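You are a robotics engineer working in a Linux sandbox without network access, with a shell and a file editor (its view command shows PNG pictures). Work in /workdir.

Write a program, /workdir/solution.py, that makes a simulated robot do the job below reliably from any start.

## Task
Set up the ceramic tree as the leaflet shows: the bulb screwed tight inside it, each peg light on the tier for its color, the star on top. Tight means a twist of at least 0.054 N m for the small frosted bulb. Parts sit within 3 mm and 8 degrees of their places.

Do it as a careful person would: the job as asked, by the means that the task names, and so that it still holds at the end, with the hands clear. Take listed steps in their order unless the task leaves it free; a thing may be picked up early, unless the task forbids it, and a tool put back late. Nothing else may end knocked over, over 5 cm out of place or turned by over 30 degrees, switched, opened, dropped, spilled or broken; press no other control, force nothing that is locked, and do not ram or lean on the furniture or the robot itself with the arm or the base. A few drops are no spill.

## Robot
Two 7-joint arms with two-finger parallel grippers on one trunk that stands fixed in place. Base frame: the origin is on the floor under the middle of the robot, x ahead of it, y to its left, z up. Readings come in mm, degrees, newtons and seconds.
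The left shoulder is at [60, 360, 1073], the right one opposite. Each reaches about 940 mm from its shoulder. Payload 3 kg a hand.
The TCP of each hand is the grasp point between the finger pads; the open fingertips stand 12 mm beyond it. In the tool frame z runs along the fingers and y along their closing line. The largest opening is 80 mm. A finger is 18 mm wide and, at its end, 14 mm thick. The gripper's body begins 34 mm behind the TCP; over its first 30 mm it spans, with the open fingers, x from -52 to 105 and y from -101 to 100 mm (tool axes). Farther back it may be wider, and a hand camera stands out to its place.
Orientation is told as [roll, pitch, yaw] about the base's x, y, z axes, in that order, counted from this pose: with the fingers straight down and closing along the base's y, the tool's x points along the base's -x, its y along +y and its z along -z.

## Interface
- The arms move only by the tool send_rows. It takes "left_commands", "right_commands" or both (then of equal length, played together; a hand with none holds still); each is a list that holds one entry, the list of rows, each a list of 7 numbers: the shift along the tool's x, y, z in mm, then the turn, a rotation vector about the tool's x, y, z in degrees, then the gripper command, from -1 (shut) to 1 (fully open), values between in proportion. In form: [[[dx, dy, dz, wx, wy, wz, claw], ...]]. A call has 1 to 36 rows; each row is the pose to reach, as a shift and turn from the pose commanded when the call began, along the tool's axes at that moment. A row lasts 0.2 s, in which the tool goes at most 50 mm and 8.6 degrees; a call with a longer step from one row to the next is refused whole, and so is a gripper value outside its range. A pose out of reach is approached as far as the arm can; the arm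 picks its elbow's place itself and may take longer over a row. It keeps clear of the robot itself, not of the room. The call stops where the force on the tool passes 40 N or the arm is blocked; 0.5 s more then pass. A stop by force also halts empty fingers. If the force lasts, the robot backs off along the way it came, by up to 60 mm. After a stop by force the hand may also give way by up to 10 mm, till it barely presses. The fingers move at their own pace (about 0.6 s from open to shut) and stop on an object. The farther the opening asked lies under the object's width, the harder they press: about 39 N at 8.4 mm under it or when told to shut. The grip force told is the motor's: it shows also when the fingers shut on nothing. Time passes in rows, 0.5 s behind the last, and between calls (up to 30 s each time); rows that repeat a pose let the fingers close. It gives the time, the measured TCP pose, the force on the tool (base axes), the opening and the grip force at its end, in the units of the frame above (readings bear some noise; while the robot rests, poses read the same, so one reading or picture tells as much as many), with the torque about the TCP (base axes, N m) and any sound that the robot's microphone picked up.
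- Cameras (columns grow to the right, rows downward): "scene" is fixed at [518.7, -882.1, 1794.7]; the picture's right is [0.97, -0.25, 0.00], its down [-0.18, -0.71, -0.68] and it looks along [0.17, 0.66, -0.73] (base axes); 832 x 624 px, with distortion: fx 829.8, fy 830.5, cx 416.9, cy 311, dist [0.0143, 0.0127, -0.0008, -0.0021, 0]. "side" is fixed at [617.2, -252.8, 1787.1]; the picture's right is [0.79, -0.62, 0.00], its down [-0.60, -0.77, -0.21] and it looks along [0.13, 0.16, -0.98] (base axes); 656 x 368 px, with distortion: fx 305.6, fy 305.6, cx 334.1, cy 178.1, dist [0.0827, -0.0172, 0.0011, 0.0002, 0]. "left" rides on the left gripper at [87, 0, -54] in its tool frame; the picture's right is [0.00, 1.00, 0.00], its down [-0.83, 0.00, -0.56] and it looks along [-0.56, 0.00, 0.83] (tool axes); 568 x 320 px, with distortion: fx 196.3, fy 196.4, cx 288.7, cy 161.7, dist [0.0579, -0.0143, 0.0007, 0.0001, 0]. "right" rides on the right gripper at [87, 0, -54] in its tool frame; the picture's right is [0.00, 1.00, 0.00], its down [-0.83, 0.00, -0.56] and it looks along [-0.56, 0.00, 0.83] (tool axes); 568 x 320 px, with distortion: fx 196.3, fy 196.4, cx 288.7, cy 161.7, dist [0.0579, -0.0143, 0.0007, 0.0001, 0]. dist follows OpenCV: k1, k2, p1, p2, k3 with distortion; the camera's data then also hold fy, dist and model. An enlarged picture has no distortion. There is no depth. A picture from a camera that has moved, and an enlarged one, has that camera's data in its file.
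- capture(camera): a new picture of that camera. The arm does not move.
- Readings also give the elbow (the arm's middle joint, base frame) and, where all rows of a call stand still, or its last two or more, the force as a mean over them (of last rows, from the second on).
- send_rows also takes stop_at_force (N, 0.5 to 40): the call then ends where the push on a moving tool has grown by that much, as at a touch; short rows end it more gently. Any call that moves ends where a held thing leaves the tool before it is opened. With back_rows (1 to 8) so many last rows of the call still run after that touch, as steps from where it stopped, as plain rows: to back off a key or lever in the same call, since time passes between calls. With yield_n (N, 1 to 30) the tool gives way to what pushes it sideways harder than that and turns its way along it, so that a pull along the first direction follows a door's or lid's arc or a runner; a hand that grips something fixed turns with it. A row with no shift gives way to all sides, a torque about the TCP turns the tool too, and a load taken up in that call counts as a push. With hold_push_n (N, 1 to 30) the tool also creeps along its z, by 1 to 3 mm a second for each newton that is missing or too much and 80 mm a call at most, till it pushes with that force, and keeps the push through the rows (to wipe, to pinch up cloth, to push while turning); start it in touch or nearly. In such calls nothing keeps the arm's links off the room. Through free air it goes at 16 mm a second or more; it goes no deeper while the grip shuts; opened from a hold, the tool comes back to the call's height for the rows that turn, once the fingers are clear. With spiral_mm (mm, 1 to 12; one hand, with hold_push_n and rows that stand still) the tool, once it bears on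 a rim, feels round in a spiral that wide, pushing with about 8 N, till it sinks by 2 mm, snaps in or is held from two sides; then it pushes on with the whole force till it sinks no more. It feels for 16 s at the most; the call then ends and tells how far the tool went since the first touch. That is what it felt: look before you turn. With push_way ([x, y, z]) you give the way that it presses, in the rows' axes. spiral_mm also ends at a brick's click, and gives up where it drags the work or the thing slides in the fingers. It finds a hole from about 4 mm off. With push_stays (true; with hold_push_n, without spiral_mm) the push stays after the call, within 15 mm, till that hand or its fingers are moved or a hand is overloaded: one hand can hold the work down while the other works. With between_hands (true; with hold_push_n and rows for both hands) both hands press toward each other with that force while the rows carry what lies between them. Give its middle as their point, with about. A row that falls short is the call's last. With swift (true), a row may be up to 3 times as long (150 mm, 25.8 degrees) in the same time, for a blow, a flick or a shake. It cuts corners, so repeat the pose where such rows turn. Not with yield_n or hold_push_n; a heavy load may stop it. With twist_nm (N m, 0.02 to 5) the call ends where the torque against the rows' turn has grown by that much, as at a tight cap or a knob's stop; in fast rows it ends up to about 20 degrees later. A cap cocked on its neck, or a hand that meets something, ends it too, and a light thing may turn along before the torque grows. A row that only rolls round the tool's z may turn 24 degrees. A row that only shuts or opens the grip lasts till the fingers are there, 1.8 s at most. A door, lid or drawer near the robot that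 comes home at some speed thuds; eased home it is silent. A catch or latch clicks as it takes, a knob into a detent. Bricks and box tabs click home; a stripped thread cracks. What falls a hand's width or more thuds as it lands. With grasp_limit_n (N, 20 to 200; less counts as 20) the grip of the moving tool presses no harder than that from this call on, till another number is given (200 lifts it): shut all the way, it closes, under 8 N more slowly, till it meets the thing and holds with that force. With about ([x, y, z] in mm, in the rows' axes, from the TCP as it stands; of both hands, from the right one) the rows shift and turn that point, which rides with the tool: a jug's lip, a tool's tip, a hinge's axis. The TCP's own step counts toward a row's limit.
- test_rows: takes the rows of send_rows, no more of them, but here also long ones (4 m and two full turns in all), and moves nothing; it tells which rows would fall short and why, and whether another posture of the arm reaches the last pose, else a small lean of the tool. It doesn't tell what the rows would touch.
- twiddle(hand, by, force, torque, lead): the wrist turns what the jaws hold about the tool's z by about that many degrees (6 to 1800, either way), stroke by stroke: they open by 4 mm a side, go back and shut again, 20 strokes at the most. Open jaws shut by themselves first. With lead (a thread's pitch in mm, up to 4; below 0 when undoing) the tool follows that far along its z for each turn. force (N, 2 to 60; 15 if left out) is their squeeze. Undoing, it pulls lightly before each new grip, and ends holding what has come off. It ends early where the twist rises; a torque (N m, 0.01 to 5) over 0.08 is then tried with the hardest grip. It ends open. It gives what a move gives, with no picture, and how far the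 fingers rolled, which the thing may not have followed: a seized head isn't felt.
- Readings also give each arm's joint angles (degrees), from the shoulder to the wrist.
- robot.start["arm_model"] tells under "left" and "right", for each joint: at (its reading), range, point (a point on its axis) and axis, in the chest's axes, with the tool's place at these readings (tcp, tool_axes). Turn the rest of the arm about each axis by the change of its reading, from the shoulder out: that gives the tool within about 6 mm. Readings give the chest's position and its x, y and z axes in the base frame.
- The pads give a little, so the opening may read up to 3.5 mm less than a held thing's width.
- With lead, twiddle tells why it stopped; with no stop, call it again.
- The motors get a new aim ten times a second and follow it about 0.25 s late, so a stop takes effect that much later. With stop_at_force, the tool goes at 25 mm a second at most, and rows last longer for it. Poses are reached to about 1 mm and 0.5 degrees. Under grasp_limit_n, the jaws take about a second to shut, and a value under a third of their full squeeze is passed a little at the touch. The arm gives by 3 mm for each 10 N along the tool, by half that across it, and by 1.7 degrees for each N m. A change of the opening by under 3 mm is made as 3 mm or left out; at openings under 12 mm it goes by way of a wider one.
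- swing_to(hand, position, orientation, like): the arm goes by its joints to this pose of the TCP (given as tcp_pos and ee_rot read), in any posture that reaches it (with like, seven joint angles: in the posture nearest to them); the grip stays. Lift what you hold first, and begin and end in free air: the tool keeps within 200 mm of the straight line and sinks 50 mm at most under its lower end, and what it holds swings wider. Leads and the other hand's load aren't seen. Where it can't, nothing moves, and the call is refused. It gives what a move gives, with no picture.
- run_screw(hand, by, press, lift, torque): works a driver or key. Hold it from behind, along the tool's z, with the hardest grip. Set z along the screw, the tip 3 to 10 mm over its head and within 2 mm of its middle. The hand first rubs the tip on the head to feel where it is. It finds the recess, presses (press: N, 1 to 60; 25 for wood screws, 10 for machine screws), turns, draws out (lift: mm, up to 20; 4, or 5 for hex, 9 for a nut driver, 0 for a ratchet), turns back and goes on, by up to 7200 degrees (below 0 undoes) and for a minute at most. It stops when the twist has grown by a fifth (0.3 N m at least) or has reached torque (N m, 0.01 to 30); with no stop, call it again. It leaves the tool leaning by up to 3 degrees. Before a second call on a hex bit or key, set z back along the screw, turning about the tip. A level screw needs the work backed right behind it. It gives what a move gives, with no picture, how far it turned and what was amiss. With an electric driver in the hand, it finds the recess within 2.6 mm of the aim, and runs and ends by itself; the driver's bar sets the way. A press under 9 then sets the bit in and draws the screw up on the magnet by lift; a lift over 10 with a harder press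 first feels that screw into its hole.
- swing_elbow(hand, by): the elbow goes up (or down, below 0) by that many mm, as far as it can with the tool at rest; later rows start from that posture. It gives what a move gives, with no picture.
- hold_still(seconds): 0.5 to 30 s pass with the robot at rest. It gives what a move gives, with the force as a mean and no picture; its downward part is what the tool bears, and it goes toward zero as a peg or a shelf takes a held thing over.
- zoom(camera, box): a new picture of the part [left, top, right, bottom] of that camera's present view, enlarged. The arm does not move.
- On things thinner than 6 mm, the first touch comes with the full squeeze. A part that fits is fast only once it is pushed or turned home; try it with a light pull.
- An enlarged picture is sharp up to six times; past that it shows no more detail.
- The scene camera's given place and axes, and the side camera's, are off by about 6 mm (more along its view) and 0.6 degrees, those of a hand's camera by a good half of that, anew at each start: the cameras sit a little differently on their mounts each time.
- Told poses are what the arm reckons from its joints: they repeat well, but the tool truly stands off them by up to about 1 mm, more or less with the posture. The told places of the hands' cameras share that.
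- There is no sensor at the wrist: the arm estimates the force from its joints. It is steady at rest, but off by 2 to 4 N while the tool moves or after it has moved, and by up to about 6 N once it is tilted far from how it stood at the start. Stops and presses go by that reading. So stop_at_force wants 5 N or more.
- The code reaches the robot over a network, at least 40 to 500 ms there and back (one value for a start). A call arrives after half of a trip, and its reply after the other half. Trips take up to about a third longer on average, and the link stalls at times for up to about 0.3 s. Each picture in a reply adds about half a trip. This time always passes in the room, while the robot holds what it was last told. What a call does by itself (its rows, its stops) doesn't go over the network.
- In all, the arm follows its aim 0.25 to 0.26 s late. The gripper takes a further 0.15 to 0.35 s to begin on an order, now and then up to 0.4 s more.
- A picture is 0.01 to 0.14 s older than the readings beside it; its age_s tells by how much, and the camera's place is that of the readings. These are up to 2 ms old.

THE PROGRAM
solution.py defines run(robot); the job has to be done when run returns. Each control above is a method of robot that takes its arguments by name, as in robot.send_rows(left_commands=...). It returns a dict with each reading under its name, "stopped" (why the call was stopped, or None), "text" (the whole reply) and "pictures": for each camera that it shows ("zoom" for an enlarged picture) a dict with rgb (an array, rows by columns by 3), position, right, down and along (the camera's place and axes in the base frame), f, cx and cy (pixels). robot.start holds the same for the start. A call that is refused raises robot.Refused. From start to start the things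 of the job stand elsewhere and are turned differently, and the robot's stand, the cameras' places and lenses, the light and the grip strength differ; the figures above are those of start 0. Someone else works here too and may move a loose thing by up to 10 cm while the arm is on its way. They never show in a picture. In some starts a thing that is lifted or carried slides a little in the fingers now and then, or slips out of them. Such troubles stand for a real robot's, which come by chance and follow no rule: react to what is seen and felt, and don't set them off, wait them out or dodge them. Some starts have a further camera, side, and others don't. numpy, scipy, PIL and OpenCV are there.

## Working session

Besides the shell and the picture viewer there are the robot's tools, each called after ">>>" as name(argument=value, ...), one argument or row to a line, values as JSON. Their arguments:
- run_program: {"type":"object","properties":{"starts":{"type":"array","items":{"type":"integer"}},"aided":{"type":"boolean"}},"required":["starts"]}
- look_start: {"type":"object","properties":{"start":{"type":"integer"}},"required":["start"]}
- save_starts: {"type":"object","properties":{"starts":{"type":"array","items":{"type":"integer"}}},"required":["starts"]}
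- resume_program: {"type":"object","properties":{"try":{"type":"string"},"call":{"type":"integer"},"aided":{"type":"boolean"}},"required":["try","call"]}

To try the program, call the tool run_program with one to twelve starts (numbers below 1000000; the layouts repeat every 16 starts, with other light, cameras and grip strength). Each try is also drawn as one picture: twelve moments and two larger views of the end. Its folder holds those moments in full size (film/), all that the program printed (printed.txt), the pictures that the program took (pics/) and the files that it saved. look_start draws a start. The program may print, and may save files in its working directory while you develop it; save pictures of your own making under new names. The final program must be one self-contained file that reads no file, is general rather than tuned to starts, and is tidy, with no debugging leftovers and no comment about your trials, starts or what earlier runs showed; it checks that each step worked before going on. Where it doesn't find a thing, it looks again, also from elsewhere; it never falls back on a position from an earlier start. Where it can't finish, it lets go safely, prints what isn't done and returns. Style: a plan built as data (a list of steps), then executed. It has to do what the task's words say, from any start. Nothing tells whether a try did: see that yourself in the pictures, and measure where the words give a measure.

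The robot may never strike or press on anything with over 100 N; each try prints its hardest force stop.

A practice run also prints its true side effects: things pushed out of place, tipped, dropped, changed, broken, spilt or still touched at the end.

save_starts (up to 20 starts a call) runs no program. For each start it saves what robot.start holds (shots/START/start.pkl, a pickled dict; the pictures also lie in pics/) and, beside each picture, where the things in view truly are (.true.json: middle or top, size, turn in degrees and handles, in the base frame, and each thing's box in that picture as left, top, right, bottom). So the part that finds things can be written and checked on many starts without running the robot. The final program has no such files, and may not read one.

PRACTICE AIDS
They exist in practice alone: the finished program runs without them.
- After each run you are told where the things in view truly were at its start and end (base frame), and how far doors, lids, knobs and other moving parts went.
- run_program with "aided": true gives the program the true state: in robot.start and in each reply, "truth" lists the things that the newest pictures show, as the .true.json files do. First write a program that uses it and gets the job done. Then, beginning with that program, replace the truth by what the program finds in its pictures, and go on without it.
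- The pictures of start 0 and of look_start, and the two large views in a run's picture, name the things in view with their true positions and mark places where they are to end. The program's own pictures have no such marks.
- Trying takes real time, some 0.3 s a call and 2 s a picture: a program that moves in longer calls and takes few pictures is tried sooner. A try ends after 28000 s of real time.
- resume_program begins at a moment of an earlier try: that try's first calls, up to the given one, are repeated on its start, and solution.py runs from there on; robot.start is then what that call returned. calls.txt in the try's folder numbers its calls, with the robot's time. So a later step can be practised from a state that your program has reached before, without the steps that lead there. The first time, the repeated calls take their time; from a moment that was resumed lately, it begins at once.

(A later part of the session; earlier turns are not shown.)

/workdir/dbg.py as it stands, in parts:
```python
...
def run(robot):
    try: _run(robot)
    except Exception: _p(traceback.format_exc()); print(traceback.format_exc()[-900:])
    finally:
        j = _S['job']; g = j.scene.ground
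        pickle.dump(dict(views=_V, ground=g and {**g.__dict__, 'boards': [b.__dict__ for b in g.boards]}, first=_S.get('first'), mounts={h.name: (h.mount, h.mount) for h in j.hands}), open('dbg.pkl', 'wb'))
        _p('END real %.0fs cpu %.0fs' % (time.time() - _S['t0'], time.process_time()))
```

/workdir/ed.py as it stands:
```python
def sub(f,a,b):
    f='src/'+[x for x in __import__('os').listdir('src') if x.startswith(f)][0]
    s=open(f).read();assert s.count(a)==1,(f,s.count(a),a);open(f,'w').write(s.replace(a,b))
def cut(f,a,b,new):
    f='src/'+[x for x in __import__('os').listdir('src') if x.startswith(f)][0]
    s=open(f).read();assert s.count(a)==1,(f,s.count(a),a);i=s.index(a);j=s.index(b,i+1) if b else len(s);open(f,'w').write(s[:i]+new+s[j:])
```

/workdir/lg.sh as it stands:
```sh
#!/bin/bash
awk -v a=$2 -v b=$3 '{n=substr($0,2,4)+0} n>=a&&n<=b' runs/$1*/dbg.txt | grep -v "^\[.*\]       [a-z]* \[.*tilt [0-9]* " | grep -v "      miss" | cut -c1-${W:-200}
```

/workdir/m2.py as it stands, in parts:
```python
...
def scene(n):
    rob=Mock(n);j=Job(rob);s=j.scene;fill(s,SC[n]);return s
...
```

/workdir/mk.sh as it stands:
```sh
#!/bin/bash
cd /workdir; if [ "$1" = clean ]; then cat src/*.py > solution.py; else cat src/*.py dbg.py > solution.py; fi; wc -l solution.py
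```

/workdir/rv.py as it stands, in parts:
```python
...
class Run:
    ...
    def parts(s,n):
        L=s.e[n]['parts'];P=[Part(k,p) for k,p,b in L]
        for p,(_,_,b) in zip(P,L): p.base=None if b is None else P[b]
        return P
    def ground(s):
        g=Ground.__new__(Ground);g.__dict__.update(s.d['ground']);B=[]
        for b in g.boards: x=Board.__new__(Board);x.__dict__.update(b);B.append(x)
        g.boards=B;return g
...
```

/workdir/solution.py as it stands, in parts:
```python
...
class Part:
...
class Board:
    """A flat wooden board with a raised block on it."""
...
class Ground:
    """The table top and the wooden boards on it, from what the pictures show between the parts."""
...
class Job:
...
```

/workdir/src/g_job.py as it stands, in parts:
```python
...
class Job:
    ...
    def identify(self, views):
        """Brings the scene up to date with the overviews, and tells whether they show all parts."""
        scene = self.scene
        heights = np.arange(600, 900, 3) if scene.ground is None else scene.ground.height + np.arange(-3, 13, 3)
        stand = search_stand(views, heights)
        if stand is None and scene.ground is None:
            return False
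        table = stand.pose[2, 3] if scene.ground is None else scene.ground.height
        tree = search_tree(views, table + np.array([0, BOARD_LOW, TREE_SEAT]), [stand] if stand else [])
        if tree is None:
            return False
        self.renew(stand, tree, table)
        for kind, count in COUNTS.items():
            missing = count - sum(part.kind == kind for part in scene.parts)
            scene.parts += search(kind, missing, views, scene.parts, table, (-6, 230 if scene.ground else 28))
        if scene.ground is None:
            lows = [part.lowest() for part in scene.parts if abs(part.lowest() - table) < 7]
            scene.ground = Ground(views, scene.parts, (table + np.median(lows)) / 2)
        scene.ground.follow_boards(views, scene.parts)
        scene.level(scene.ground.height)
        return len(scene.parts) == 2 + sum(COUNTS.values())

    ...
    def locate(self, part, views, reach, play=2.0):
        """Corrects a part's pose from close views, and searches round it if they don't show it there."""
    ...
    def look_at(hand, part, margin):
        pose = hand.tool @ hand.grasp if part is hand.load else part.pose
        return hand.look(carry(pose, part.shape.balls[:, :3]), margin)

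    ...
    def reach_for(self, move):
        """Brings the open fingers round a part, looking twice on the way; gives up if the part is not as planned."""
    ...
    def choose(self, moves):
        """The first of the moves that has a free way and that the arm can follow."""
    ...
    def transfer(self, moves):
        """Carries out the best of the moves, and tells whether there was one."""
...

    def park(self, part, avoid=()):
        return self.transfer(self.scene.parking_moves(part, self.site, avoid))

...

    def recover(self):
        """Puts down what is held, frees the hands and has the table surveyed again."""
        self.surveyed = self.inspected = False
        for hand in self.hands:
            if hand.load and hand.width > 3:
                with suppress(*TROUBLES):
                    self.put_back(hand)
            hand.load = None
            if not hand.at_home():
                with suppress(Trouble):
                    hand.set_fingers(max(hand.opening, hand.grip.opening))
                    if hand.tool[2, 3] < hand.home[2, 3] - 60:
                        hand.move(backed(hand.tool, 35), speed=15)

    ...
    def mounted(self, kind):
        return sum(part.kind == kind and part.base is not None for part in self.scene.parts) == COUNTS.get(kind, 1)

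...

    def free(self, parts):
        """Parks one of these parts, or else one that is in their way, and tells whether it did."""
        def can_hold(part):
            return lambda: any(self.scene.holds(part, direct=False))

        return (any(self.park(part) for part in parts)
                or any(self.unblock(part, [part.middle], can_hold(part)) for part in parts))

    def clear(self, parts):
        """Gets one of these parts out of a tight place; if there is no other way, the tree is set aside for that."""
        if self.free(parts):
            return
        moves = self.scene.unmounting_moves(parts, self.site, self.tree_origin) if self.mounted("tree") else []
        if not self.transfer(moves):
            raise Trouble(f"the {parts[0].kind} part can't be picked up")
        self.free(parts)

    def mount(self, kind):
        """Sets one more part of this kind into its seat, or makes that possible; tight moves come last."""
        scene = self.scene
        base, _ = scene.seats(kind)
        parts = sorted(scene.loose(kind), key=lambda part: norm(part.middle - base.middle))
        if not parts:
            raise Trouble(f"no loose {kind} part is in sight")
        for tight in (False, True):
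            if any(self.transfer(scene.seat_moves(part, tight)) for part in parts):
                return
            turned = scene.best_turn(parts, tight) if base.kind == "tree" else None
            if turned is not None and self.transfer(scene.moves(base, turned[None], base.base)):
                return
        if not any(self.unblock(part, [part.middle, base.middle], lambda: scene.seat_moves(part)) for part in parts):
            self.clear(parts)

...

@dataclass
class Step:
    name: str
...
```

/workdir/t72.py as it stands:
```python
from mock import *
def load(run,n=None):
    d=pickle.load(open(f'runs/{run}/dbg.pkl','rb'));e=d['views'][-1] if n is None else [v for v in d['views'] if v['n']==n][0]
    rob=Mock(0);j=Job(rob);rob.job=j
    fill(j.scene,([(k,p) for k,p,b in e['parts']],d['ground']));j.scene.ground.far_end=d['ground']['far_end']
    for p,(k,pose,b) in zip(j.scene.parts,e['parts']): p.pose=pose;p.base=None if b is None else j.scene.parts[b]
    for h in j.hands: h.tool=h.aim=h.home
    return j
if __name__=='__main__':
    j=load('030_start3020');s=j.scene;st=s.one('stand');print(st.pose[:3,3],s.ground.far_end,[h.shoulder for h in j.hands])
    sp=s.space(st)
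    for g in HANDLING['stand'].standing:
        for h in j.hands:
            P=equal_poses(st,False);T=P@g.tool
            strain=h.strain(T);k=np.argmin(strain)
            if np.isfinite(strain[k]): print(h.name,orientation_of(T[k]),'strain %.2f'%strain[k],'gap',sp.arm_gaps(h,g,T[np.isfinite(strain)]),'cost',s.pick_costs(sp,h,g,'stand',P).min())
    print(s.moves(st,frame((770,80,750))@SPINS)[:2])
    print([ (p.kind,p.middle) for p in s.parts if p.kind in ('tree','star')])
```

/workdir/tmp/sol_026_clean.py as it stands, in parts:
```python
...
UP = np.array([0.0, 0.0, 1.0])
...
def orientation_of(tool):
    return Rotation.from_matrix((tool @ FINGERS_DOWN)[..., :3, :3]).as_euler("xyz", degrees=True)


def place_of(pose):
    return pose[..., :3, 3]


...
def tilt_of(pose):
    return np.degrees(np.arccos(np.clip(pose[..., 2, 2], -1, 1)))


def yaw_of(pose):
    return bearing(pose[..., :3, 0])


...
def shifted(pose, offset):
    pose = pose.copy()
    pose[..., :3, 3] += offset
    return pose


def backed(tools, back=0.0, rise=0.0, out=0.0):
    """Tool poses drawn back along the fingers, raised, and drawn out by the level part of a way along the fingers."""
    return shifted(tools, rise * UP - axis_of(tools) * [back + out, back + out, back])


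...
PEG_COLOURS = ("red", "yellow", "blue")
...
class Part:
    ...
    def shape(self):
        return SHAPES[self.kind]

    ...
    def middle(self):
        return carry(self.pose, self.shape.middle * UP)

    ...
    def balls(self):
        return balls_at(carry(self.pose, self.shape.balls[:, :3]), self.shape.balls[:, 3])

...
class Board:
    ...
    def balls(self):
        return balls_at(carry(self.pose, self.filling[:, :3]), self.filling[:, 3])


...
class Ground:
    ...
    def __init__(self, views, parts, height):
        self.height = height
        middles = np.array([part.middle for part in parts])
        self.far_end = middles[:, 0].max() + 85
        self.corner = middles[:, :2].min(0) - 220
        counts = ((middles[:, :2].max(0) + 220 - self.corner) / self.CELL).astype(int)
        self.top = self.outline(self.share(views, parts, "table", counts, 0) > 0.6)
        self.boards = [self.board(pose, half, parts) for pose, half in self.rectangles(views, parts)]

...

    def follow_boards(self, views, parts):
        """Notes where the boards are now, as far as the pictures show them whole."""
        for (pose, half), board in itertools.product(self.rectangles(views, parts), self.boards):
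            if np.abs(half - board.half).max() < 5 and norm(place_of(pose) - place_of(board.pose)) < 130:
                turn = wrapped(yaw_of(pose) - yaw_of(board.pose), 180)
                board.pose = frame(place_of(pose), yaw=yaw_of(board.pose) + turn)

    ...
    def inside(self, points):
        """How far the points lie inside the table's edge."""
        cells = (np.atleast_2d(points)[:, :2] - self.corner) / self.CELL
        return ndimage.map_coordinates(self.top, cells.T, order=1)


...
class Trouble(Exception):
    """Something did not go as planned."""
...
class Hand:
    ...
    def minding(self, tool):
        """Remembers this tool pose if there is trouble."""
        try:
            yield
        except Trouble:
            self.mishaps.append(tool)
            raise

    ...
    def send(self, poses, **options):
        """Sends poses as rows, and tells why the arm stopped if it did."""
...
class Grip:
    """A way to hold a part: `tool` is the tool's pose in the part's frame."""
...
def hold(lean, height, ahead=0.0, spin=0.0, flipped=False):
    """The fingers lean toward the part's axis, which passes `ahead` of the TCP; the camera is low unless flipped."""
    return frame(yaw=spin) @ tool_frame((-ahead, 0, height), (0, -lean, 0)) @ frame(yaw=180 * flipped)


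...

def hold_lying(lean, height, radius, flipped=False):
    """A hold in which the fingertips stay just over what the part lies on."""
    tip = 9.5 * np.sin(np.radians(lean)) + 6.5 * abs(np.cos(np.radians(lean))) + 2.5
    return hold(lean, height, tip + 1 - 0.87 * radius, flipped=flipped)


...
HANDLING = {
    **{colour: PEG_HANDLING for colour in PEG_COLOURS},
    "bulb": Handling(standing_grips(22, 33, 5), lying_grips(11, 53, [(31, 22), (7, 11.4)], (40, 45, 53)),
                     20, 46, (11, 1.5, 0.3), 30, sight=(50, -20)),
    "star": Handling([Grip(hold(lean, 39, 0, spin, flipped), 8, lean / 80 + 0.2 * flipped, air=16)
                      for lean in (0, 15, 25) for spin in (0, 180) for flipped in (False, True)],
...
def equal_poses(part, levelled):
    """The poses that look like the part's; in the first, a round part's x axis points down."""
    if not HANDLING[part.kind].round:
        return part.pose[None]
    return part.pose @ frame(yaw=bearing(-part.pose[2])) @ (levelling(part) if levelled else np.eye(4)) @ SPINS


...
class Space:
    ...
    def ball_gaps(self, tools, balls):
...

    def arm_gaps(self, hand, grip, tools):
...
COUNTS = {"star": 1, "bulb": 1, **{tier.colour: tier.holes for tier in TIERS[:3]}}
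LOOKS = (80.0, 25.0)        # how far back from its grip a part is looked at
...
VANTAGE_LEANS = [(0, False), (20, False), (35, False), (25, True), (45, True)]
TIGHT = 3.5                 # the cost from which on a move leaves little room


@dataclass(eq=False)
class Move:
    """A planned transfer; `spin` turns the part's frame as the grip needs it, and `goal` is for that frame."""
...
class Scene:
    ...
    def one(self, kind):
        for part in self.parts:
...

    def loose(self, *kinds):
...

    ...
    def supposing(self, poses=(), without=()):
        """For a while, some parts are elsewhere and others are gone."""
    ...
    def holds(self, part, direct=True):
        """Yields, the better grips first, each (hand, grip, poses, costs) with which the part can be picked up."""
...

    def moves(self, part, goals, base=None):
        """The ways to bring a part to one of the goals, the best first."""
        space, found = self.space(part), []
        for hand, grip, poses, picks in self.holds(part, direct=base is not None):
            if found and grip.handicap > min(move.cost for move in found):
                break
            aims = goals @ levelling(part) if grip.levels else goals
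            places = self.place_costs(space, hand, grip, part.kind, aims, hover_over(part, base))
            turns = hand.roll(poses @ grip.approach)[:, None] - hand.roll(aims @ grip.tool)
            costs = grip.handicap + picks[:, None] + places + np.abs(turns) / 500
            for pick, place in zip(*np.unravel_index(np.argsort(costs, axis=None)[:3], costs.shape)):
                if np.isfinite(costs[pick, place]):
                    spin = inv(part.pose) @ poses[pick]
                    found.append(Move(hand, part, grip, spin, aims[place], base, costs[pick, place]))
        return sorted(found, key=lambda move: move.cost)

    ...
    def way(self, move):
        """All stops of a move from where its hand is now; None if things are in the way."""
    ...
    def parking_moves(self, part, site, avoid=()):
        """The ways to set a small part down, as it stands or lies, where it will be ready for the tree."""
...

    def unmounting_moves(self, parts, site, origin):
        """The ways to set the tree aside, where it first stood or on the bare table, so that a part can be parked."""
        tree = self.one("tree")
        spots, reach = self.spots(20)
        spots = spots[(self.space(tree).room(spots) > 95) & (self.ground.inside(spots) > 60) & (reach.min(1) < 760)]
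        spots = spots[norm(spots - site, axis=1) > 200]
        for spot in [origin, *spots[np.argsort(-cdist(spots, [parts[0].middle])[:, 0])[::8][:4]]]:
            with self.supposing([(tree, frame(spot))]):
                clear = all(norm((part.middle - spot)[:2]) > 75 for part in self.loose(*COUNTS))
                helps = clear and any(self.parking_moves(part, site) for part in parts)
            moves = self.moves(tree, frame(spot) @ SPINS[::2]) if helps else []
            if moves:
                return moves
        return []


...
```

```bash
cd /workdir; cp -r src src_030; cat > /tmp/x.py <<'E'
from ed import *
sub('c','''        self.height = height
        middles = np.array([part.middle for part in parts])
        self.far_end = middles[:, 0].max() + 85
''','''        self.height, self.far_end = height, 0.0
        middles = np.array([part.middle for part in parts])
''')
sub('c','''    def follow_boards(self, views, parts):
        """Notes where the boards are now, as far as the pictures show them whole."""
''','''    def update(self, views, parts):
        """Notes how far back the parts show that there is room, and where the boards are if they are seen whole."""
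        self.far_end = max(self.far_end, *(part.middle[0] + 85 for part in parts))
''')
sub('g','scene.ground.follow_boards(views, scene.parts)','scene.ground.update(views, scene.parts)')
sub('e','''def hold_lying(lean, height, radius, flipped=False):
    """A hold in which the fingertips stay just over what the part lies on."""
    tip = 9.5 * np.sin(np.radians(lean)) + 6.5 * abs(np.cos(np.radians(lean))) + 2.5
    return hold(lean, height, tip + 1 - 0.87 * radius, flipped=flipped)
''','''def tip_depth(lean):
    """How far the fingertips are under the TCP in a hold on a lying part."""
    return 9.5 * np.sin(np.radians(lean)) + 6.5 * abs(np.cos(np.radians(lean))) + 2.5


def hold_lying(lean, height, radius, flipped=False):
    """A hold in which the fingertips stay just over what the part lies on."""
    return hold(lean, height, tip_depth(lean) + 1 - 0.87 * radius, flipped=flipped)
''')
sub('e','''@dataclass
class Handling:''','''def rolling_grips(shape):
    """Shut fingers that touch the top of a lying round part."""
    return [Grip(hold(lean, shape.middle, tip_depth(lean) + shape.balls[:, 3].max(), flipped=flipped), 0,
                 abs(lean - 90) / 30, False, air=3)
            for lean in (50, 70, 90, 110, 130) for flipped in (False, True)]


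@dataclass
class Handling:''')
sub('f','''TIGHT = 3.5                 # the cost from which on a move leaves little room
''','''TIGHT = 3.5                 # the cost from which on a move leaves little room
STROKE = 32.0               # how far the fingers are drawn over a part to roll it half as far
''')
sub('f','''    def moves(self, part, goals, base=None):''','''    def can_hold(self, part, limit=np.inf):
        """Whether the part can be picked up in any way that costs less than the limit."""
        return any(grip.handicap + costs.min() < limit for _, grip, _, costs in self.holds(part, direct=False))

    def moves(self, part, goals, base=None):''')
sub('f','''    def unmounting_moves(self''','''    def rolling_moves(self, part):
        """The ways to roll a lying round part toward a place where it can be picked up, the best first."""
        if part.upright or not HANDLING[part.kind].round:
            return []
        space, pose, found = self.space(part), equal_poses(part, levelled=True)[0], []
        for stroke in np.outer((-STROKE, STROKE), pose[:3, 1]):
            track = np.array([shifted(pose, share * stroke) for share in (0, 0.25, 0.5, 0.75, 1)])
            free = space.ball_gaps(shifted(track, UP), part.shape.balls) > 0
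            free &= self.ground.inside(place_of(track)) > 20
            ends = [end for end in (2, 4) if free[1:end + 1].all()]
            with self.supposing([(part, track[max(ends, default=0)])]):
                if not (ends and self.can_hold(part)):
                    continue
            for hand, grip in itertools.product(self.hands, rolling_grips(part.shape)):
                cost = grip.handicap + space.cost(hand, grip, track @ grip.tool, [(80, 0), (40, 0), (0, -1)]).max()
                if np.isfinite(cost):
                    found.append(Move(hand, part, grip, inv(part.pose) @ pose, track[-1], None, cost))
        return sorted(found, key=lambda move: move.cost)

    def unmounting_moves(self''')
cut('g','    def park(self, part, avoid=()):','    def recover(self):','''    def park(self, part, avoid=(), limit=np.inf):
        return self.transfer([move for move in self.scene.parking_moves(part, self.site, avoid) if move.cost < limit])

    def unblock(self, part, places, possible, limit=np.inf):
        """Parks a small part that keeps something from being possible, and tells whether it did."""
        if possible():
            return False
        small = [other for other in self.scene.loose("bulb", *PEG_COLOURS) if other is not part]
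        small.sort(key=lambda other: min(norm(other.middle - place) for place in places))
        for count in range(1, min(len(small), 6) + 1):
            with self.scene.supposing(without=small[:count]):
                if not possible():
                    continue
            return any(self.park(other, places, limit) for other in reversed(small[:count]))
        return False

    def roll(self, part):
        """Rolls a lying part toward more room under the shut fingers, and tells whether there was a way to."""
        move = self.choose(self.scene.rolling_moves(part))
        if move is None:
            return False
        hand, stroke = move.hand, place_of(move.give) - place_of(move.take)
        with hand.minding(move.take):
            if self.reach_for(move):
                shares = np.linspace(-0.2, 1, 20).clip(0)
                hand.send([shifted(hand.aim, share * stroke) for share in shares], hold_push_n=5)
                part.pose, part.examined = shifted(part.pose, stroke / 2), False
                hand.move(backed(hand.tool, LOOKS[0]), speed=10)
                self.locate(part, [self.look_at(hand, part, 30)], 5.0, 3.0)
        return True

''')
cut('g','    def free(self, parts):','    def mount(self, kind):','''    def free(self, parts):
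        """Parks one of these parts, or else one that is in their way, and tells whether it did; roomy ways go first."""
        def unblock(part, limit):
            return self.unblock(part, [part.middle], lambda: self.scene.can_hold(part, limit - 1), limit)

        return any(any(self.park(part, limit=limit) for part in parts) or any(unblock(part, limit) for part in parts)
                   for limit in (TIGHT + 1, np.inf))

    def clear(self, parts):
        """Gets one of these parts out of a tight place; if there is no other way, the tree is set aside for that."""
        if self.free(parts) or any(self.roll(part) for part in parts):
            return
        moves = self.scene.unmounting_moves(parts, self.site, self.tree_origin) if self.mounted("tree") else []
        if not self.transfer(moves):
            raise Trouble(f"the {parts[0].kind} part can't be picked up")
        self.free(parts)

''')
E
PYTHONPATH=. python3 /tmp/x.py; awk 'length>120' src/*.py
cat > t75.py <<'E'
from t72 import *
j=load('030_start3017');s=j.scene;j.site=place_of(s.one('stand').pose).copy()
for p in s.loose('red'):
    t=time.time();print(p.middle,tilt_of(p.pose),s.can_hold(p))
    for m in s.rolling_moves(p)[:6]: print('  ',m.hand.name,place_of(m.take),orientation_of(m.take),place_of(m.give),m.cost,bool(s.way(m)))
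    print(time.time()-t)
E
OMP_NUM_THREADS=1 python3 t75.py
```

```text
[ 691.4 -228.8  755.5] 96.29040443146454 False
1.6871469020843506
```

```bash
cd /workdir; cat >> t75.py <<'E'
part=s.loose('red')[0];space,pose=s.space(part),equal_poses(part,True)[0]
print([(p.kind,p.middle) for p in s.loose(*COUNTS) if norm(p.middle-part.middle)<90], [(place_of(b.pose),yaw_of(b.pose),b.half) for b in s.ground.boards])
for stroke in np.outer((-STROKE, STROKE), pose[:3, 1]):
    track = np.array([shifted(pose, share * stroke) for share in (0, 0.25, 0.5, 0.75, 1)])
    print(stroke,space.ball_gaps(shifted(track, UP), part.shape.balls))
    for k in (2,4):
        with s.supposing([(part,track[k])]): print(k,s.can_hold(part))
    for hand, grip in itertools.product(s.hands, rolling_grips(part.shape)):
        T=track@grip.tool
        print(hand.name,orientation_of(T[0]),place_of(T[0]),space.cost(hand, grip, T, [(80, 0), (40, 0), (0, -1)]),space.arm_gaps(hand,grip,T))
E
OMP_NUM_THREADS=1 python3 t75.py
```

```text
[ 691.4 -228.8  755.5] 96.29040443146454 False
1.5309369564056396
[('red', array([ 691.4, -228.8,  755.5])), ('yellow', array([ 703.6, -160.5,  768.4]))] [(array([780.8, 162.7,   0. ]), np.float64(173.36748504638672), array([145.7, 110.2])), (array([ 750.2, -319.6,    0. ]), np.float64(180.0), array([110.,  86.]))]
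[ 8.8 30.8  0. ] [-2.6  3.2  3.2  3.2  3.2]
2 True
4 True
left [  0.   40.  164.1] [ 691.4 -228.8  775.4] [inf inf inf inf inf] [ -3.8 -11.1 -18.1 -24.6 -30.2]
left [ -0.  -40.  -15.9] [ 691.4 -228.8  775.4] [inf inf inf inf inf] [ -9.2 -11.1 -18.1 -24.6 -30.2]
left [  0.   20.  164.1] [ 691.4 -228.8  775.1] [inf inf inf inf inf] [ -1.3  -1.7  -8.9 -16.2 -23.6]
left [  0.  -20.  -15.9] [ 691.4 -228.8  775.1] [inf inf inf inf inf] [ -1.3  -1.7  -8.9 -16.2 -23.6]
left [  0.    0.  164.1] [ 691.4 -228.8  773.4] [inf inf inf inf inf] [-0.5  4.4  7.1 11.   3. ]
left [  0.   -0.  -15.9] [ 691.4 -228.8  773.4] [inf inf inf inf inf] [-0.5  4.4  7.1 11.   3. ]
left [  0.  -20.  164.1] [ 691.4 -228.8  775.1] [inf inf inf inf inf] [-0.1  4.5  7.8  5.9  0.6]
left [  0.   20.  -15.9] [ 691.4 -228.8  775.1] [inf inf inf inf inf] [-0.1  4.5  7.8  5.9  0.6]
left [  0.  -40.  164.1] [ 691.4 -228.8  775.4] [inf inf inf inf inf] [-31.7 -30.7 -25.6 -18.7 -22.3]
left [  0.   40.  -15.9] [ 691.4 -228.8  775.4] [inf inf inf inf inf] [ -2.7  -7.4 -12.5 -17.5 -22.3]
right [  0.   40.  164.1] [ 691.4 -228.8  775.4] [inf 1.4 2.2 inf inf] [-1.1  4.5  4.4  2.7 -4.1]
right [ -0.  -40.  -15.9] [ 691.4 -228.8  775.4] [inf inf inf inf inf] [-9.2 -9.2 -9.2 -9.2 -9.2]
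right [  0.   20.  164.1] [ 691.4 -228.8  775.1] [inf 0.8 0.3 0.4 1.2] [-1.3  4.7  9.   8.5  2.7]
right [  0.  -20.  -15.9] [ 691.4 -228.8  775.1] [inf 0.6 0.2 0.2 1.1] [-1.3  4.7  9.   8.5  2.7]
right [  0.    0.  164.1] [ 691.4 -228.8  773.4] [inf 0.9 0.5 0.3 1. ] [-0.5  4.4  7.1 11.   3. ]
right [  0.   -0.  -15.9] [ 691.4 -228.8  773.4] [inf 0.7 0.3 0.1 0.8] [-0.5  4.4  7.1 11.   3. ]
right [  0.  -20.  164.1] [ 691.4 -228.8  775.1] [inf 0.9 0.4 0.3 0.7] [-0.1  4.5  7.8 11.9  4.6]
right [  0.   20.  -15.9] [ 691.4 -228.8  775.1] [inf 0.7 0.2 0.1 0.6] [-0.1  4.5  7.8 11.9  4.6]
right [  0.  -40.  164.1] [ 691.4 -228.8  775.4] [inf inf inf inf inf] [-31.7 -30.7 -25.6 -18.7 -17.5]
right [  0.   40.  -15.9] [ 691.4 -228.8  775.4] [inf inf inf inf inf] [0.7 0.4 0.4 0.4 0.4]
[ -8.8 -30.8  -0. ] [-2.6 -8.  -7.9 -7.3 -7.5]
2 False
4 False
left [  0.   40.  164.1] [ 691.4 -228.8  775.4] [inf inf inf inf inf] [ -3.8  -6.5  -8.7 -10.1  -9.9]
left [ -0.  -40.  -15.9] [ 691.4 -228.8  775.4] [inf inf inf inf inf] [ -9.2  -9.2  -9.2 -10.1  -9.9]
left [  0.   20.  164.1] [ 691.4 -228.8  775.1] [inf inf inf inf inf] [ -1.3  -6.3 -10.  -10.  -10. ]
left [  0.  -20.  -15.9] [ 691.4 -228.8  775.1] [inf inf inf inf inf] [ -1.3  -6.3 -10.  -10.  -10. ]
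left [  0.    0.  164.1] [ 691.4 -228.8  773.4] [inf inf inf inf inf] [ -0.5  -7.7 -10.5 -10.5 -10.5]
left [  0.   -0.  -15.9] [ 691.4 -228.8  773.4] [inf inf inf inf inf] [ -0.5  -7.7 -10.5 -10.5 -10.5]
left [  0.  -20.  164.1] [ 691.4 -228.8  775.1] [inf inf inf inf inf] [ -0.1  -6.8  -9.   -9.7 -10.3]
left [  0.   20.  -15.9] [ 691.4 -228.8  775.1] [inf inf inf inf inf] [ -0.1  -6.8  -9.   -9.7 -10.3]
left [  0.  -40.  164.1] [ 691.4 -228.8  775.4] [inf inf inf inf inf] [-31.7 -31.3 -30.4 -31.1 -30.6]
left [  0.   40.  -15.9] [ 691.4 -228.8  775.4] [inf inf inf inf inf] [ -2.7  -5.7 -10.4 -10.4 -10.4]
right [  0.   40.  164.1] [ 691.4 -228.8  775.4] [inf inf inf inf inf] [ -1.1  -6.5  -8.7 -10.1  -9.9]
right [ -0.  -40.  -15.9] [ 691.4 -228.8  775.4] [inf inf inf inf inf] [ -9.2  -9.2  -9.2 -10.1  -9.9]
right [  0.   20.  164.1] [ 691.4 -228.8  775.1] [inf inf inf inf inf] [ -1.3  -6.3 -10.  -10.  -10. ]
right [  0.  -20.  -15.9] [ 691.4 -228.8  775.1] [inf inf inf inf inf] [ -1.3  -6.3 -10.  -10.  -10. ]
right [  0.    0.  164.1] [ 691.4 -228.8  773.4] [inf inf inf inf inf] [ -0.5  -7.7 -10.5 -10.5 -10.5]
right [  0.   -0.  -15.9] [ 691.4 -228.8  773.4] [inf inf inf inf inf] [ -0.5  -7.7 -10.5 -10.5 -10.5]
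right [  0.  -20.  164.1] [ 691.4 -228.8  775.1] [inf inf inf inf inf] [ -0.1  -6.8  -9.   -9.7 -10.3]
right [  0.   20.  -15.9] [ 691.4 -228.8  775.1] [inf inf inf inf inf] [ -0.1  -6.8  -9.   -9.7 -10.3]
right [  0.  -40.  164.1] [ 691.4 -228.8  775.4] [inf inf inf inf inf] [-31.7 -31.3 -30.4 -31.1 -30.6]
right [  0.   40.  -15.9] [ 691.4 -228.8  775.4] [inf inf inf inf inf] [  0.7  -5.7 -10.4 -10.4 -10.4]
```

```bash
cd /workdir; cat > /tmp/x.py <<'E'
from ed import *
sub('f','STROKE = 32.0 ','STROKE = 25.0 ')
cut('f','    def rolling_moves(self','    def unmounting_moves','''    def rolling_moves(self, part):
        """The ways to roll a lying round part toward a place where it can be picked up, the best first."""
        if part.upright or not HANDLING[part.kind].round:
            return []
        space, pose, found = self.space(part), equal_poses(part, levelled=True)[0], []
        for stroke in np.outer((-STROKE, STROKE), pose[:3, 1]):
            track = np.array([shifted(pose, share * stroke) for share in (0.15, 0.5, 0.85, 1.15)])
            free = (space.ball_gaps(shifted(track, UP), part.shape.balls) > 0)[1:]
            free = np.logical_and.accumulate(free & (self.ground.inside(place_of(track[1:])) > 20))
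            with self.supposing([(part, track[free.sum()])]):
                if not (free.any() and self.can_hold(part)):
                    continue
            for hand, grip in itertools.product(self.hands, rolling_grips(part.shape)):
                cost = grip.handicap + space.cost(hand, grip, track @ grip.tool, [(80, 0), (40, 0), (0, -1)]).max()
                if np.isfinite(cost):
                    found.append(Move(hand, part, grip, inv(part.pose) @ track[0], track[-1], None, cost))
        return sorted(found, key=lambda move: move.cost)

''')
sub('g','np.linspace(-0.2, 1, 20).clip(0)','np.linspace(-0.25, 1, 16).clip(0)')
E
PYTHONPATH=. python3 /tmp/x.py; head -7 t75.py > t75b.py;  OMP_NUM_THREADS=1 python3 t75b.py; ./mk.sh; sed -n '388,412p' runs/030_start3017/calls.txt | cut -c1-150
```

```text
[ 691.4 -228.8  755.5] 96.29040443146454 False
   right [ 692.4 -225.2  773.4] [  0.   -0.  -15.9] [ 699.3 -201.2  773.4] 0.6810572060396463 True
   right [ 692.4 -225.2  773.4] [  0.    0.  164.1] [ 699.3 -201.2  773.4] 0.8842127164981257 True
   right [ 692.4 -225.2  775.1] [  0.   20.  -15.9] [ 699.3 -201.2  775.1] 1.3411817984310326 True
   right [ 692.4 -225.2  775.1] [  0.  -20.  -15.9] [ 699.3 -201.2  775.1] 1.3468577389391692 True
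   right [ 692.4 -225.2  775.1] [  0.   20.  164.1] [ 699.3 -201.2  775.1] 1.5462981209854414 True
   right [ 692.4 -225.2  775.1] [  0.  -20.  164.1] [ 699.3 -201.2  775.1] 1.5551170004978245 True
1.579380750656128
2414 solution.py
388 800.6 s zoom
389 816.2 s send_rows
390 818.0 s send_rows
391 823.0 s send_rows
392 827.9 s swing_to
393 830.1 s send_rows
394 830.2 s zoom
395 832.9 s send_rows
396 833.0 s zoom
397 835.2 s send_rows
398 835.4 s zoom
399 838.8 s send_rows
400 841.0 s send_rows
401 841.1 s zoom
402 843.8 s send_rows
403 843.9 s zoom
404 846.1 s send_rows
405 846.2 s zoom
406 851.8 s send_rows
407 851.9 s zoom
408 856.6 s send_rows
409 856.7 s zoom
410 872.1 s send_rows
411 873.9 s send_rows
412 878.4 s send_rows
```

```bash
cd /workdir; cat > res.py <<'E'


def resume(robot, name, n, tight=True):
    first = pickle.load(open('/workdir/shots/0/start.pkl', 'rb'))
    d = pickle.load(open(f'/workdir/runs/{name}/dbg.pkl', 'rb')); e = [v for v in d['views'] if v['n'] <= n][-1]
    class R:
        start = {**first, **{k: v for k, v in robot.start.items() if k != 'pictures'}}
        def __getattr__(s, k): return getattr(robot, k)
    init = Job.__init__
    def init2(j, r):
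        init(j, r); s = j.scene
        for h in j.hands:
            h.mount = d['mounts'][h.name][0]; h.gain = [v['gain'] for v in d['views'] if v['hand'] == h.name][0]
        s.parts = [Part(k, p) for k, p, b in e['parts']]
        for p, (k, pose, b) in zip(s.parts, e['parts']): p.base = None if b is None else s.parts[b]
        g = s.ground = Ground.__new__(Ground); g.__dict__.update(d['ground']); B = []
        for b in g.boards:
            x = Board.__new__(Board); x.__dict__.update(b); B.append(x)
        g.boards = B; j.calibrated = True; j.tight = tight
        j.tree_origin = place_of([p for k, p in d['first'][0] if k == 'tree'][0])
    Job.__init__ = init2
    _dbg_run(R())
_dbg_run = run
E
cat > rs.sh <<'E'
#!/bin/bash
# rs.sh RUN CALL TIGHT
cd /workdir; cat src/*.py dbg.py res.py > solution.py; echo "def run(robot): resume(robot, '$1', $2, ${3:-True})" >> solution.py
E
chmod +x rs.sh; ./rs.sh 030_start3017 392
```

```text
(no output)
```

>>> resume_program(
  try="030_start3017",
  call=392,
  aided=true,
)

```text
start 3017: the program ran to its end; ended at 1386 s after 313 calls; force stops 0; side effects: none; picture: runs/032_start3017/film.png
truly, at the start (base frame, mm): white tree stand middle [865.0, -87.0, 774.0], turned -93.0 degrees; green ceramic tree middle [781.0, 162.0, 857.0], turned 84.0 degrees; red peg light middle [746.0, -202.0, 769.0], turned -140.0 degrees; red peg light middle [759.0, -204.0, 756.0], turned -13.0 degrees; red peg light middle [623.0, -375.0, 769.0], turned 60.0 degrees; red peg light middle [725.0, -320.0, 780.0], turned 180.0 degrees; red peg light middle [610.0, -201.0, 769.0], turned 60.0 degrees; yellow peg light middle [682.0, -54.0, 769.0], turned 110.0 degrees; yellow peg light middle [775.0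, -320.0, 780.0], turned 180.0 degrees; yellow peg light middle [644.0, -118.0, 769.0], turned -42.0 degrees; yellow peg light middle [725.0, -370.0, 780.0], turned -180.0 degrees; blue peg light middle [760.0, -20.0, 769.0], turned 69.0 degrees; blue peg light middle [558.0, -156.0, 769.0], turned -35.0 degrees; blue peg light middle [775.0, -370.0, 780.0], turned -180.0 degrees; gold tree star middle [664.0, 131.0, 791.0], turned -97.0 degrees; small frosted bulb middle [684.0, 347.0, 761.0], turned -108.0 degrees
truly, at the end (base frame, mm): white tree stand middle [633.0, -8.0, 774.0], turned -119.0 degrees; green ceramic tree middle [632.0, -8.0, 882.0], turned -86.0 degrees; red peg light middle [615.0, -84.0, 830.0], turned -169.0 degrees; red peg light middle [700.0, -49.0, 830.0], turned 54.0 degrees; red peg light middle [693.0, 43.0, 830.0], turned -56.0 degrees; red peg light middle [556.0, -14.0, 830.0], turned 67.0 degrees; red peg light middle [604.0, 64.0, 830.0], turned -76.0 degrees; yellow peg light middle [590.0, 30.0, 876.0], turned 89.0 degrees; yellow peg light middle [677.0, -46.0, 876.0], turned -151.0 degrees; yellow peg light middle [596.0, -52.0, 876.0], turned -67.0 degrees; yellow peg light middle [671.0, 36.0, 876.0], turned -54.0 degrees; blue peg light middle [650.0, 27.0, 920.0], turned -122.0 degrees; blue peg light middle [655.0, -40.0, 920.0], turned 0.0 degrees; blue peg light middle [595.0, -11.0, 920.0], turned -137.0 degrees; gold tree star middle [633.0, -8.0, 999.0], turned -86.0 degrees; small frosted bulb middle [633.0, -8.0, 811.0], turned 125.0 degrees
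The tree is set up.
```

```bash
cd /workdir; W=230 ./lg.sh 032_start3017 0 75 | cut -c1-230 | sed 's/J \[.*E \[[^]]*\]//' | tail -62; grep -E "MOVE|TROUBLE|SLIDE|WORLD" runs/032_start3017/dbg.txt | cut -c1-200
```

```text
[  14  852.7]      send_rows r [ 663.7 -228.3  830.4] [  0.  -20.    0.1] w 23.9 F [ 0.  -0.1  1.5] Tz 0.16    
[  16  857.4]      send_rows r [ 690.9 -228.8  835.2] [-0.   0.1 90.1] w 23.9 F [-1.3  0.   0.3] Tz 0.06    
[  17  857.4]   fit locate red [15, 17] q 0.79 moved [-1.  -0.3  0.9] turn [0.1 0.6 0.4] ERR [-0.6 -0.6  0.4] tilt 95.4/95
[  18  857.4] MOVE right red park lying [ 690.8 -225.1  774.3] [  0.   -0.  -15.3] -> [ 697.5 -201.   774.3] [  0.   -0.  -15.3] cost 0.52 skew 0.0 w 0
[  19  884.6]      send_rows r [ 690.6 -225.2  854. ] [  0.1  -0.  -15.2] w 3.4 F [-1.8  2.1  1. ] Tz 0.08    
[  20  884.6]   fit locate red [20] q 0.98 moved [0.3 0.  0. ] turn [ 0. -0.  0.] ERR [-0.4 -0.5  0.4] tilt 95.4/95
[  21  886.6]      send_rows r [ 690.6 -225.4  798.9] [  0.1   0.  -15.1] w 3.4 F [-0.9  1.2  0.4] Tz 0.0    
[  22  886.6]   fit locate red [20, 22] q 0.82 moved [-0.6  0.1  0. ] turn [ 0.  -0.   0.1] ERR [-1.  -0.4  0.4] tilt 95.4/95
[  23  891.6]      send_rows r [ 690.9 -224.9  774.5] [  0.1   0.  -15.1] w 3.4 F [-0.4 -0.2  1.5] Tz 0.03    
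[  24  895.4]   WORLD red peg light [ 690. -228.  756.] -> [ 693. -216.  756.] tcp dist 24
[  24  895.4]      send_rows r [ 697.8 -201.   773.6] [  0.   -0.1 -15.1] w 3.5 F [-1.1 -0.6  5.5] Tz 0.02  {'hold_push_n': 5}  
[  25  899.0]      send_rows r [ 697.2 -201.   851.2] [  0.1   0.  -15.1] w 3.4 F [-0.8  2.9 -1. ] Tz 0.02    
[  26  899.0]   fit locate red [26] q 0.99 moved [-0.7 -1.2 -0.6] turn [0.6 2.6 0.7] ERR [-0.4 -0.6 -0.2] tilt 92.8/93
[  27  902.2]      send_rows r [ 668.2 -231.2  829.2] [ -0.2 -19.9  29.7] w 3.4 F [-1.   1.9  1.4] Tz 0.09    
[  29  906.8]      send_rows r [ 705.  -241.3  829.8] [  0.  -20.2 120. ] w 3.4 F [1.4 1.9 1.5] Tz 0.1    
[  30  906.8]   fit locate red [28, 30] q 0.82 moved [-0.4 -0.   0.6] turn [0.1 0.4 0.4] ERR [-0.8 -0.6  0.4] tilt 92.4/93
[  31  906.8] MOVE right red park lying [ 692.5 -212.3  764.3] [ 0.   0.  75.9] -> [ 603.5 -455.8  763.2] [ 0.  0. 45.] cost 3.98 skew 0.0 w 39
[  32  912.8]      send_rows r [ 692.4 -212.3  843. ] [-0.1  0.  75.6] w 51.1 F [-1.9  1.   1.3] Tz 0.12    
[  33  912.8]   fit locate red [33] q 0.97 moved [0.  0.1 0. ] turn [ 0.  -0.  -0.1] ERR [-0.8 -0.5  0.4] tilt 92.4/93
[  34  914.8]      send_rows r [ 692.4 -212.1  788.8] [-0.1  0.  75.6] w 51.1 F [ 1.   1.1 -0.1] Tz 0.11    
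[  35  914.8]   fit locate red [33, 35] q 0.81 moved [ 0.1 -0.2  0. ] turn [-0.   0.   0.1] ERR [-0.7 -0.7  0.4] tilt 92.4/93
[  36  919.8]      send_rows r [ 692.2 -212.2  763.4] [-0.1  0.  75.6] w 51.1 F [-0.4  0.8  2.3] Tz 0.13    
[  37  921.8]      send_rows r [ 692.3 -212.3  763.4] [-0.1  0.  75.6] w 38.2 F [-0.4  0.8  1.9] Tz 0.13  {'grasp_limit_n': 20}  
[  38  924.3]      send_rows r [ 691.8 -212.   809. ] [-0.1  0.  75.6] w 38.2 F [-0.6  1.3 -0.1] Tz 0.04    
[  39  928.1]      send_rows r [ 603.8 -455.7  836.9] [ 0.1  0.4 45. ] w 38.2 F [ 0.1  0.1 -1.2] Tz 0.14    
[  40  930.3]      send_rows r [ 603.4 -455.7  775.1] [-0.2  0.2 44.9] w 38.2 F [0.9 1.5 0.5] Tz 0.12    
[  41  932.7]      send_rows r [ 603.7 -455.1  763.2] [-0.2  0.2 44.9] w 38.2 F [-0.3  1.5 -0.4] Tz 0.03    
[  42  934.5]      send_rows r [ 603.6 -455.4  763.1] [ 0.  -0.1 45. ] w 51.2 F [-0.4  2.1 -0.8] Tz 0.05    
[  43  936.5]      send_rows r [ 603.7 -455.6  818. ] [ 0.  -0.1 45. ] w 51.2 F [-0.8  0.2  0.2] Tz 0.07    
[  44  938.6]      send_rows r [ 576.  -474.   830.6] [ -0.1 -20.   30.1] w 51.2 F [-0.2  3.   1.3] Tz -0.11    
[  46  943.1]      send_rows r [ 614.1 -483.2  830.3] [ -0.1 -20.1 119.9] w 51.2 F [ 0.6  0.4 -0.1] Tz 0.07    
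[  47  943.1]   fit locate red [45, 47] q 0.86 moved [-0.1  0.8  0.8] turn [-0.3 -0.3 -0.2] ERR [-0.4  0.2  0.1] tilt 92.7/93
[  48  949.2]      send_rows r [ 490.3 -449.9 1103.4] [ 0.1  0.  -0.1] w 51.2 F [-0.3  0.6 -0.5] Tz 0.1    
[  49  949.2] MOVE left tree seat up [635.6  -8.4 979.5] [ -0.1   0.1 -26. ] -> [635.1  -8.4 979.5] [   0.     0.  -148.6] cost 0.31 skew 0.0 w 18
[  50  953.7]      send_rows l [ 636.3   -8.1 1059.4] [  0.    0.4 -25.7] w 35.6 F [-0.8  1.3  1. ] Tz 0.07    
[  51  953.7]   fit locate tree [51] q 0.95 moved [-1.8  1.4  1.4] turn [ 0.   0.  -0.2] ERR [-1.4  1.9  0.4] tilt 0.2/0 yaw 63.8/64.0
[  52  955.7]      send_rows l [ 634.4   -7.2 1005.6] [  0.2   0.1 -26.2] w 35.6 F [-2.9 -0.8  3.5] Tz 0.15    
[  53  955.7]   fit locate tree [51, 53] q 0.97 moved [-0.1  0.   0.4] turn [-0. -0.  0.] ERR [-1.6  2.   0.8] tilt 0.1/0 yaw 63.8/64.0
[  54  957.9]      send_rows l [634.4  -7.  981.3] [ -0.3   0.  -26.2] w 35.6 F [-1.2  0.1  2. ] Tz 0.05    
[  55  959.7]      send_rows l [634.3  -7.1 981.3] [ -0.2   0.  -26.2] w 17.9 F [-1.9 -0.4  2.1] Tz 0.05  {'grasp_limit_n': 200}  
[  56  960.9]      send_rows l [634.9  -6.2 984.2] [ -0.3   0.1 -26.2] w 17.8 F [-1.9 -0.1 -4.4] Tz 0.05    
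[  57  966.5]   SLIDE tree tool axes [-0.3  2.6  0.4] base [ 1.1 -2.4 -0.4] tilt 0
[  57  966.5]      send_rows l [633.   -7.  984.6] [  -0.2   -0.3 -148.4] w 17.8 F [-1.7 -0.3 -4.1] Tz 0.08    
[  58  966.5]   fit check_load tree [58] q 0.99 moved [-0.3  0.3 -0.5] turn [0.3 0.1 0. ] ERR [ 0.8  2.6 -0.4] tilt 0.4/0 yaw -58.3/-58.0
[  59  967.9]      send_rows l [633.   -6.6 985.7] [   0.3   -0.2 -148.4] w 17.8 F [-1.4 -0.8 -3.9] Tz 0.09    
[  60  968.9]      send_rows l [633.   -7.4 986.3] [   0.1   -0.2 -149. ] w 17.8 F [-0.7  0.  -4.3] Tz 0.09    
[  61  970.5]      send_rows l [633.4  -7.6 981.7] [   0.1   -0.2 -149. ] w 17.8 F [-1.3 -0.7 -2.1] Tz 0.11    
[  62  972.3]      send_rows l [633.6  -7.4 983.1] [   0.1   -0.2 -149. ] w 35.8 F [-1.1 -0.3  1.9] Tz 0.08    
[  63  974.3]      send_rows l [ 633.7   -7.6 1039. ] [   0.1   -0.2 -149. ] w 35.8 F [ 0.3  0.7 -0.2] Tz 0.12    
[  64  974.3]   fit sits_well tree [64] q 0.99 moved [ 0.3  0.3 -0.7] turn [ 0.3  0.  -0.3] ERR [1.6 2.2 0.1] tilt 0.3/0 yaw -58.9/-59.0
[  64  974.3]   fit locate tree [64] q 0.99 moved [ 0.4  0.4 -0.5] turn [ 0.2  0.  -0.3] ERR [1.6 2.2 0.2] tilt 0.2/0 yaw -58.9/-59.0
[  65  981.3]      send_rows l [ 492.8  449.9 1104.8] [ 0.  -0.1 -0.3] w 35.8 F [-1.7 -1.6  1.6] Tz 0.08    
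[  66  982.7]      swing_to l [ 490.4  450.3 1102.9] [ 0.  -0.1 -0.3] w 35.8 F [-0.8 -0.3  0.5] Tz 0.1  {'hand': 'left', 'position': [490.0, 449.9, 1103.2], 'orientation': [0, 0, 0
[  67  982.7] MOVE right red seat lying [ 598.2 -457.4  765.8] [  0.   32.7 134.8] -> [653.5 -92.3 831.8] [ -0.1 -60.2 103.1] cost 3.94 skew 0.0 w 11.6
[  68  989.3]      send_rows r [ 567.2 -427.4  832.9] [  0.   32.7 135. ] w 23.4 F [-0.8  1.   0.9] Tz 0.09    
[  69  989.3]   fit locate red [69] q 0.94 moved [-0.1  0.   0. ] turn [ 0.  0. -0.] ERR [-0.6  0.2  0.1] tilt 92.7/93
[  70  991.2]      send_rows r [ 588.3 -447.9  786.8] [  0.   32.7 135. ] w 23.4 F [-1.6  1.1  2.9] Tz 0.09    
[  71  991.2]   fit locate red [69, 71] q 0.91 moved [0.1 0.  0. ] turn [-0.   0.   0.1] ERR [-0.5  0.3  0.1] tilt 92.7/93
[  72  996.2]      send_rows r [ 598.  -457.3  766.4] [  0.   32.7 135. ] w 23.4 F [-2.4  2.5  2.7] Tz 0.07    
[  73  998.2]      send_rows r [ 598.1 -457.3  766.4] [  0.   32.7 135. ] w 11.1 F [-2.2  2.6  2.8] Tz 0.06  {'grasp_limit_n': 20}  
[  74 1000.6]      send_rows r [ 598.2 -457.1  812.7] [  0.   32.7 135. ] w 11.1 F [-2.2  2.   1.2] Tz 0.01    
[  75 1005.4]      send_rows r [ 662.3 -128.2  902.8] [ -0.2 -60.2 103.4] w 11.1 F [3.7 1.2 0.6] Tz 0.33    
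[  18  857.4] MOVE right red park lying [ 690.8 -225.1  774.3] [  0.   -0.  -15.3] -> [ 697.5 -201.   774.3] [  0.   -0.  -15.3] cost 0.52 skew 0.0 w 0
[  24  895.4]   WORLD red peg light [ 690. -228.  756.] -> [ 693. -216.  756.] tcp dist 24
[  31  906.8] MOVE right red park lying [ 692.5 -212.3  764.3] [ 0.   0.  75.9] -> [ 603.5 -455.8  763.2] [ 0.  0. 45.] cost 3.98 skew 0.0 w 39
[  49  949.2] MOVE left tree seat up [635.6  -8.4 979.5] [ -0.1   0.1 -26. ] -> [635.1  -8.4 979.5] [   0.     0.  -148.6] cost 0.31 skew 0.0 w 18
[  57  966.5]   SLIDE tree tool axes [-0.3  2.6  0.4] base [ 1.1 -2.4 -0.4] tilt 0
[  67  982.7] MOVE right red seat lying [ 598.2 -457.4  765.8] [  0.   32.7 134.8] -> [653.5 -92.3 831.8] [ -0.1 -60.2 103.1] cost 3.94 skew 0.0 w 11.6
[  94 1030.9] MOVE right yellow seat up [ 643.1 -125.3  776.1] [  0. -26.  75.] -> [617.9 -71.8 884.1] [  0.1 -26.2  76. ] cost 0.36 skew 0.0 w 11.6
[ 114 1058.6] MOVE right yellow seat up [ 698.2 -165.2  776.4] [ -0. -26.  45.] -> [570.    5.8 883.9] [  0.1 -25.9   0.5] cost 0.57 skew 0.0 w 11.6
[ 134 1087.2] MOVE right yellow seat up [ 776.8 -327.3  787.5] [  0. -20. 105.] -> [696.9 -25.3 883.6] [ -0.2 -20.  159.3] cost 2.29 skew 0.0 w 11.6
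[ 166 1140.5] MOVE left tree seat up [631.5  -8.7 980.6] [ -0.    0.1 -28.6] -> [631.2  -8.7 980.6] [   0.     0.  -148.6] cost 0.30 skew 0.0 w 18
[ 185 1176.4] MOVE right yellow seat up [ 725.3 -377.6  787.5] [  0. -26.  90.] -> [679.3 -52.9 883.1] [ -0.2 -26.3 122.8] cost 0.96 skew 0.0 w 11.6
[ 205 1205.9] MOVE right blue seat up [ 558.8 -163.4  776.5] [  0. -26.  90.] -> [593.  -32.5 926.7] [  0.  -25.9  31.7] cost 0.63 skew 0.0 w 11.6
[ 225 1232.4] MOVE right blue seat up [ 764.5 -147.8  776.6] [ -0. -20. 120.] -> [674.9 -30.7 926.6] [  0.1 -20.1 151.4] cost 0.91 skew 0.0 w 11.6
[ 245 1261.1] MOVE right tree seat up [632.4  -9.  980.5] [ 0.1  0.3 31.2] -> [631.3  -9.  980.5] [  0.    0.  121.4] cost 0.20 skew 0.0 w 18
[ 261 1287.1] MOVE right blue seat up [ 769.4 -366.2  787.2] [  0.  -28.7 -38.5] -> [587.2 -11.4 926.9] [  0.1 -25.8   4.2] cost 1.50 skew 0.0 w 11.6
[ 284 1330.8] MOVE left star seat up [663.6 131.  799.4] [  0.   0. -98.] -> [ 635.1   -8.6 1008.1] [ -0.1  -0.  -85.7] cost 0.05 skew 0.0 w 8
```

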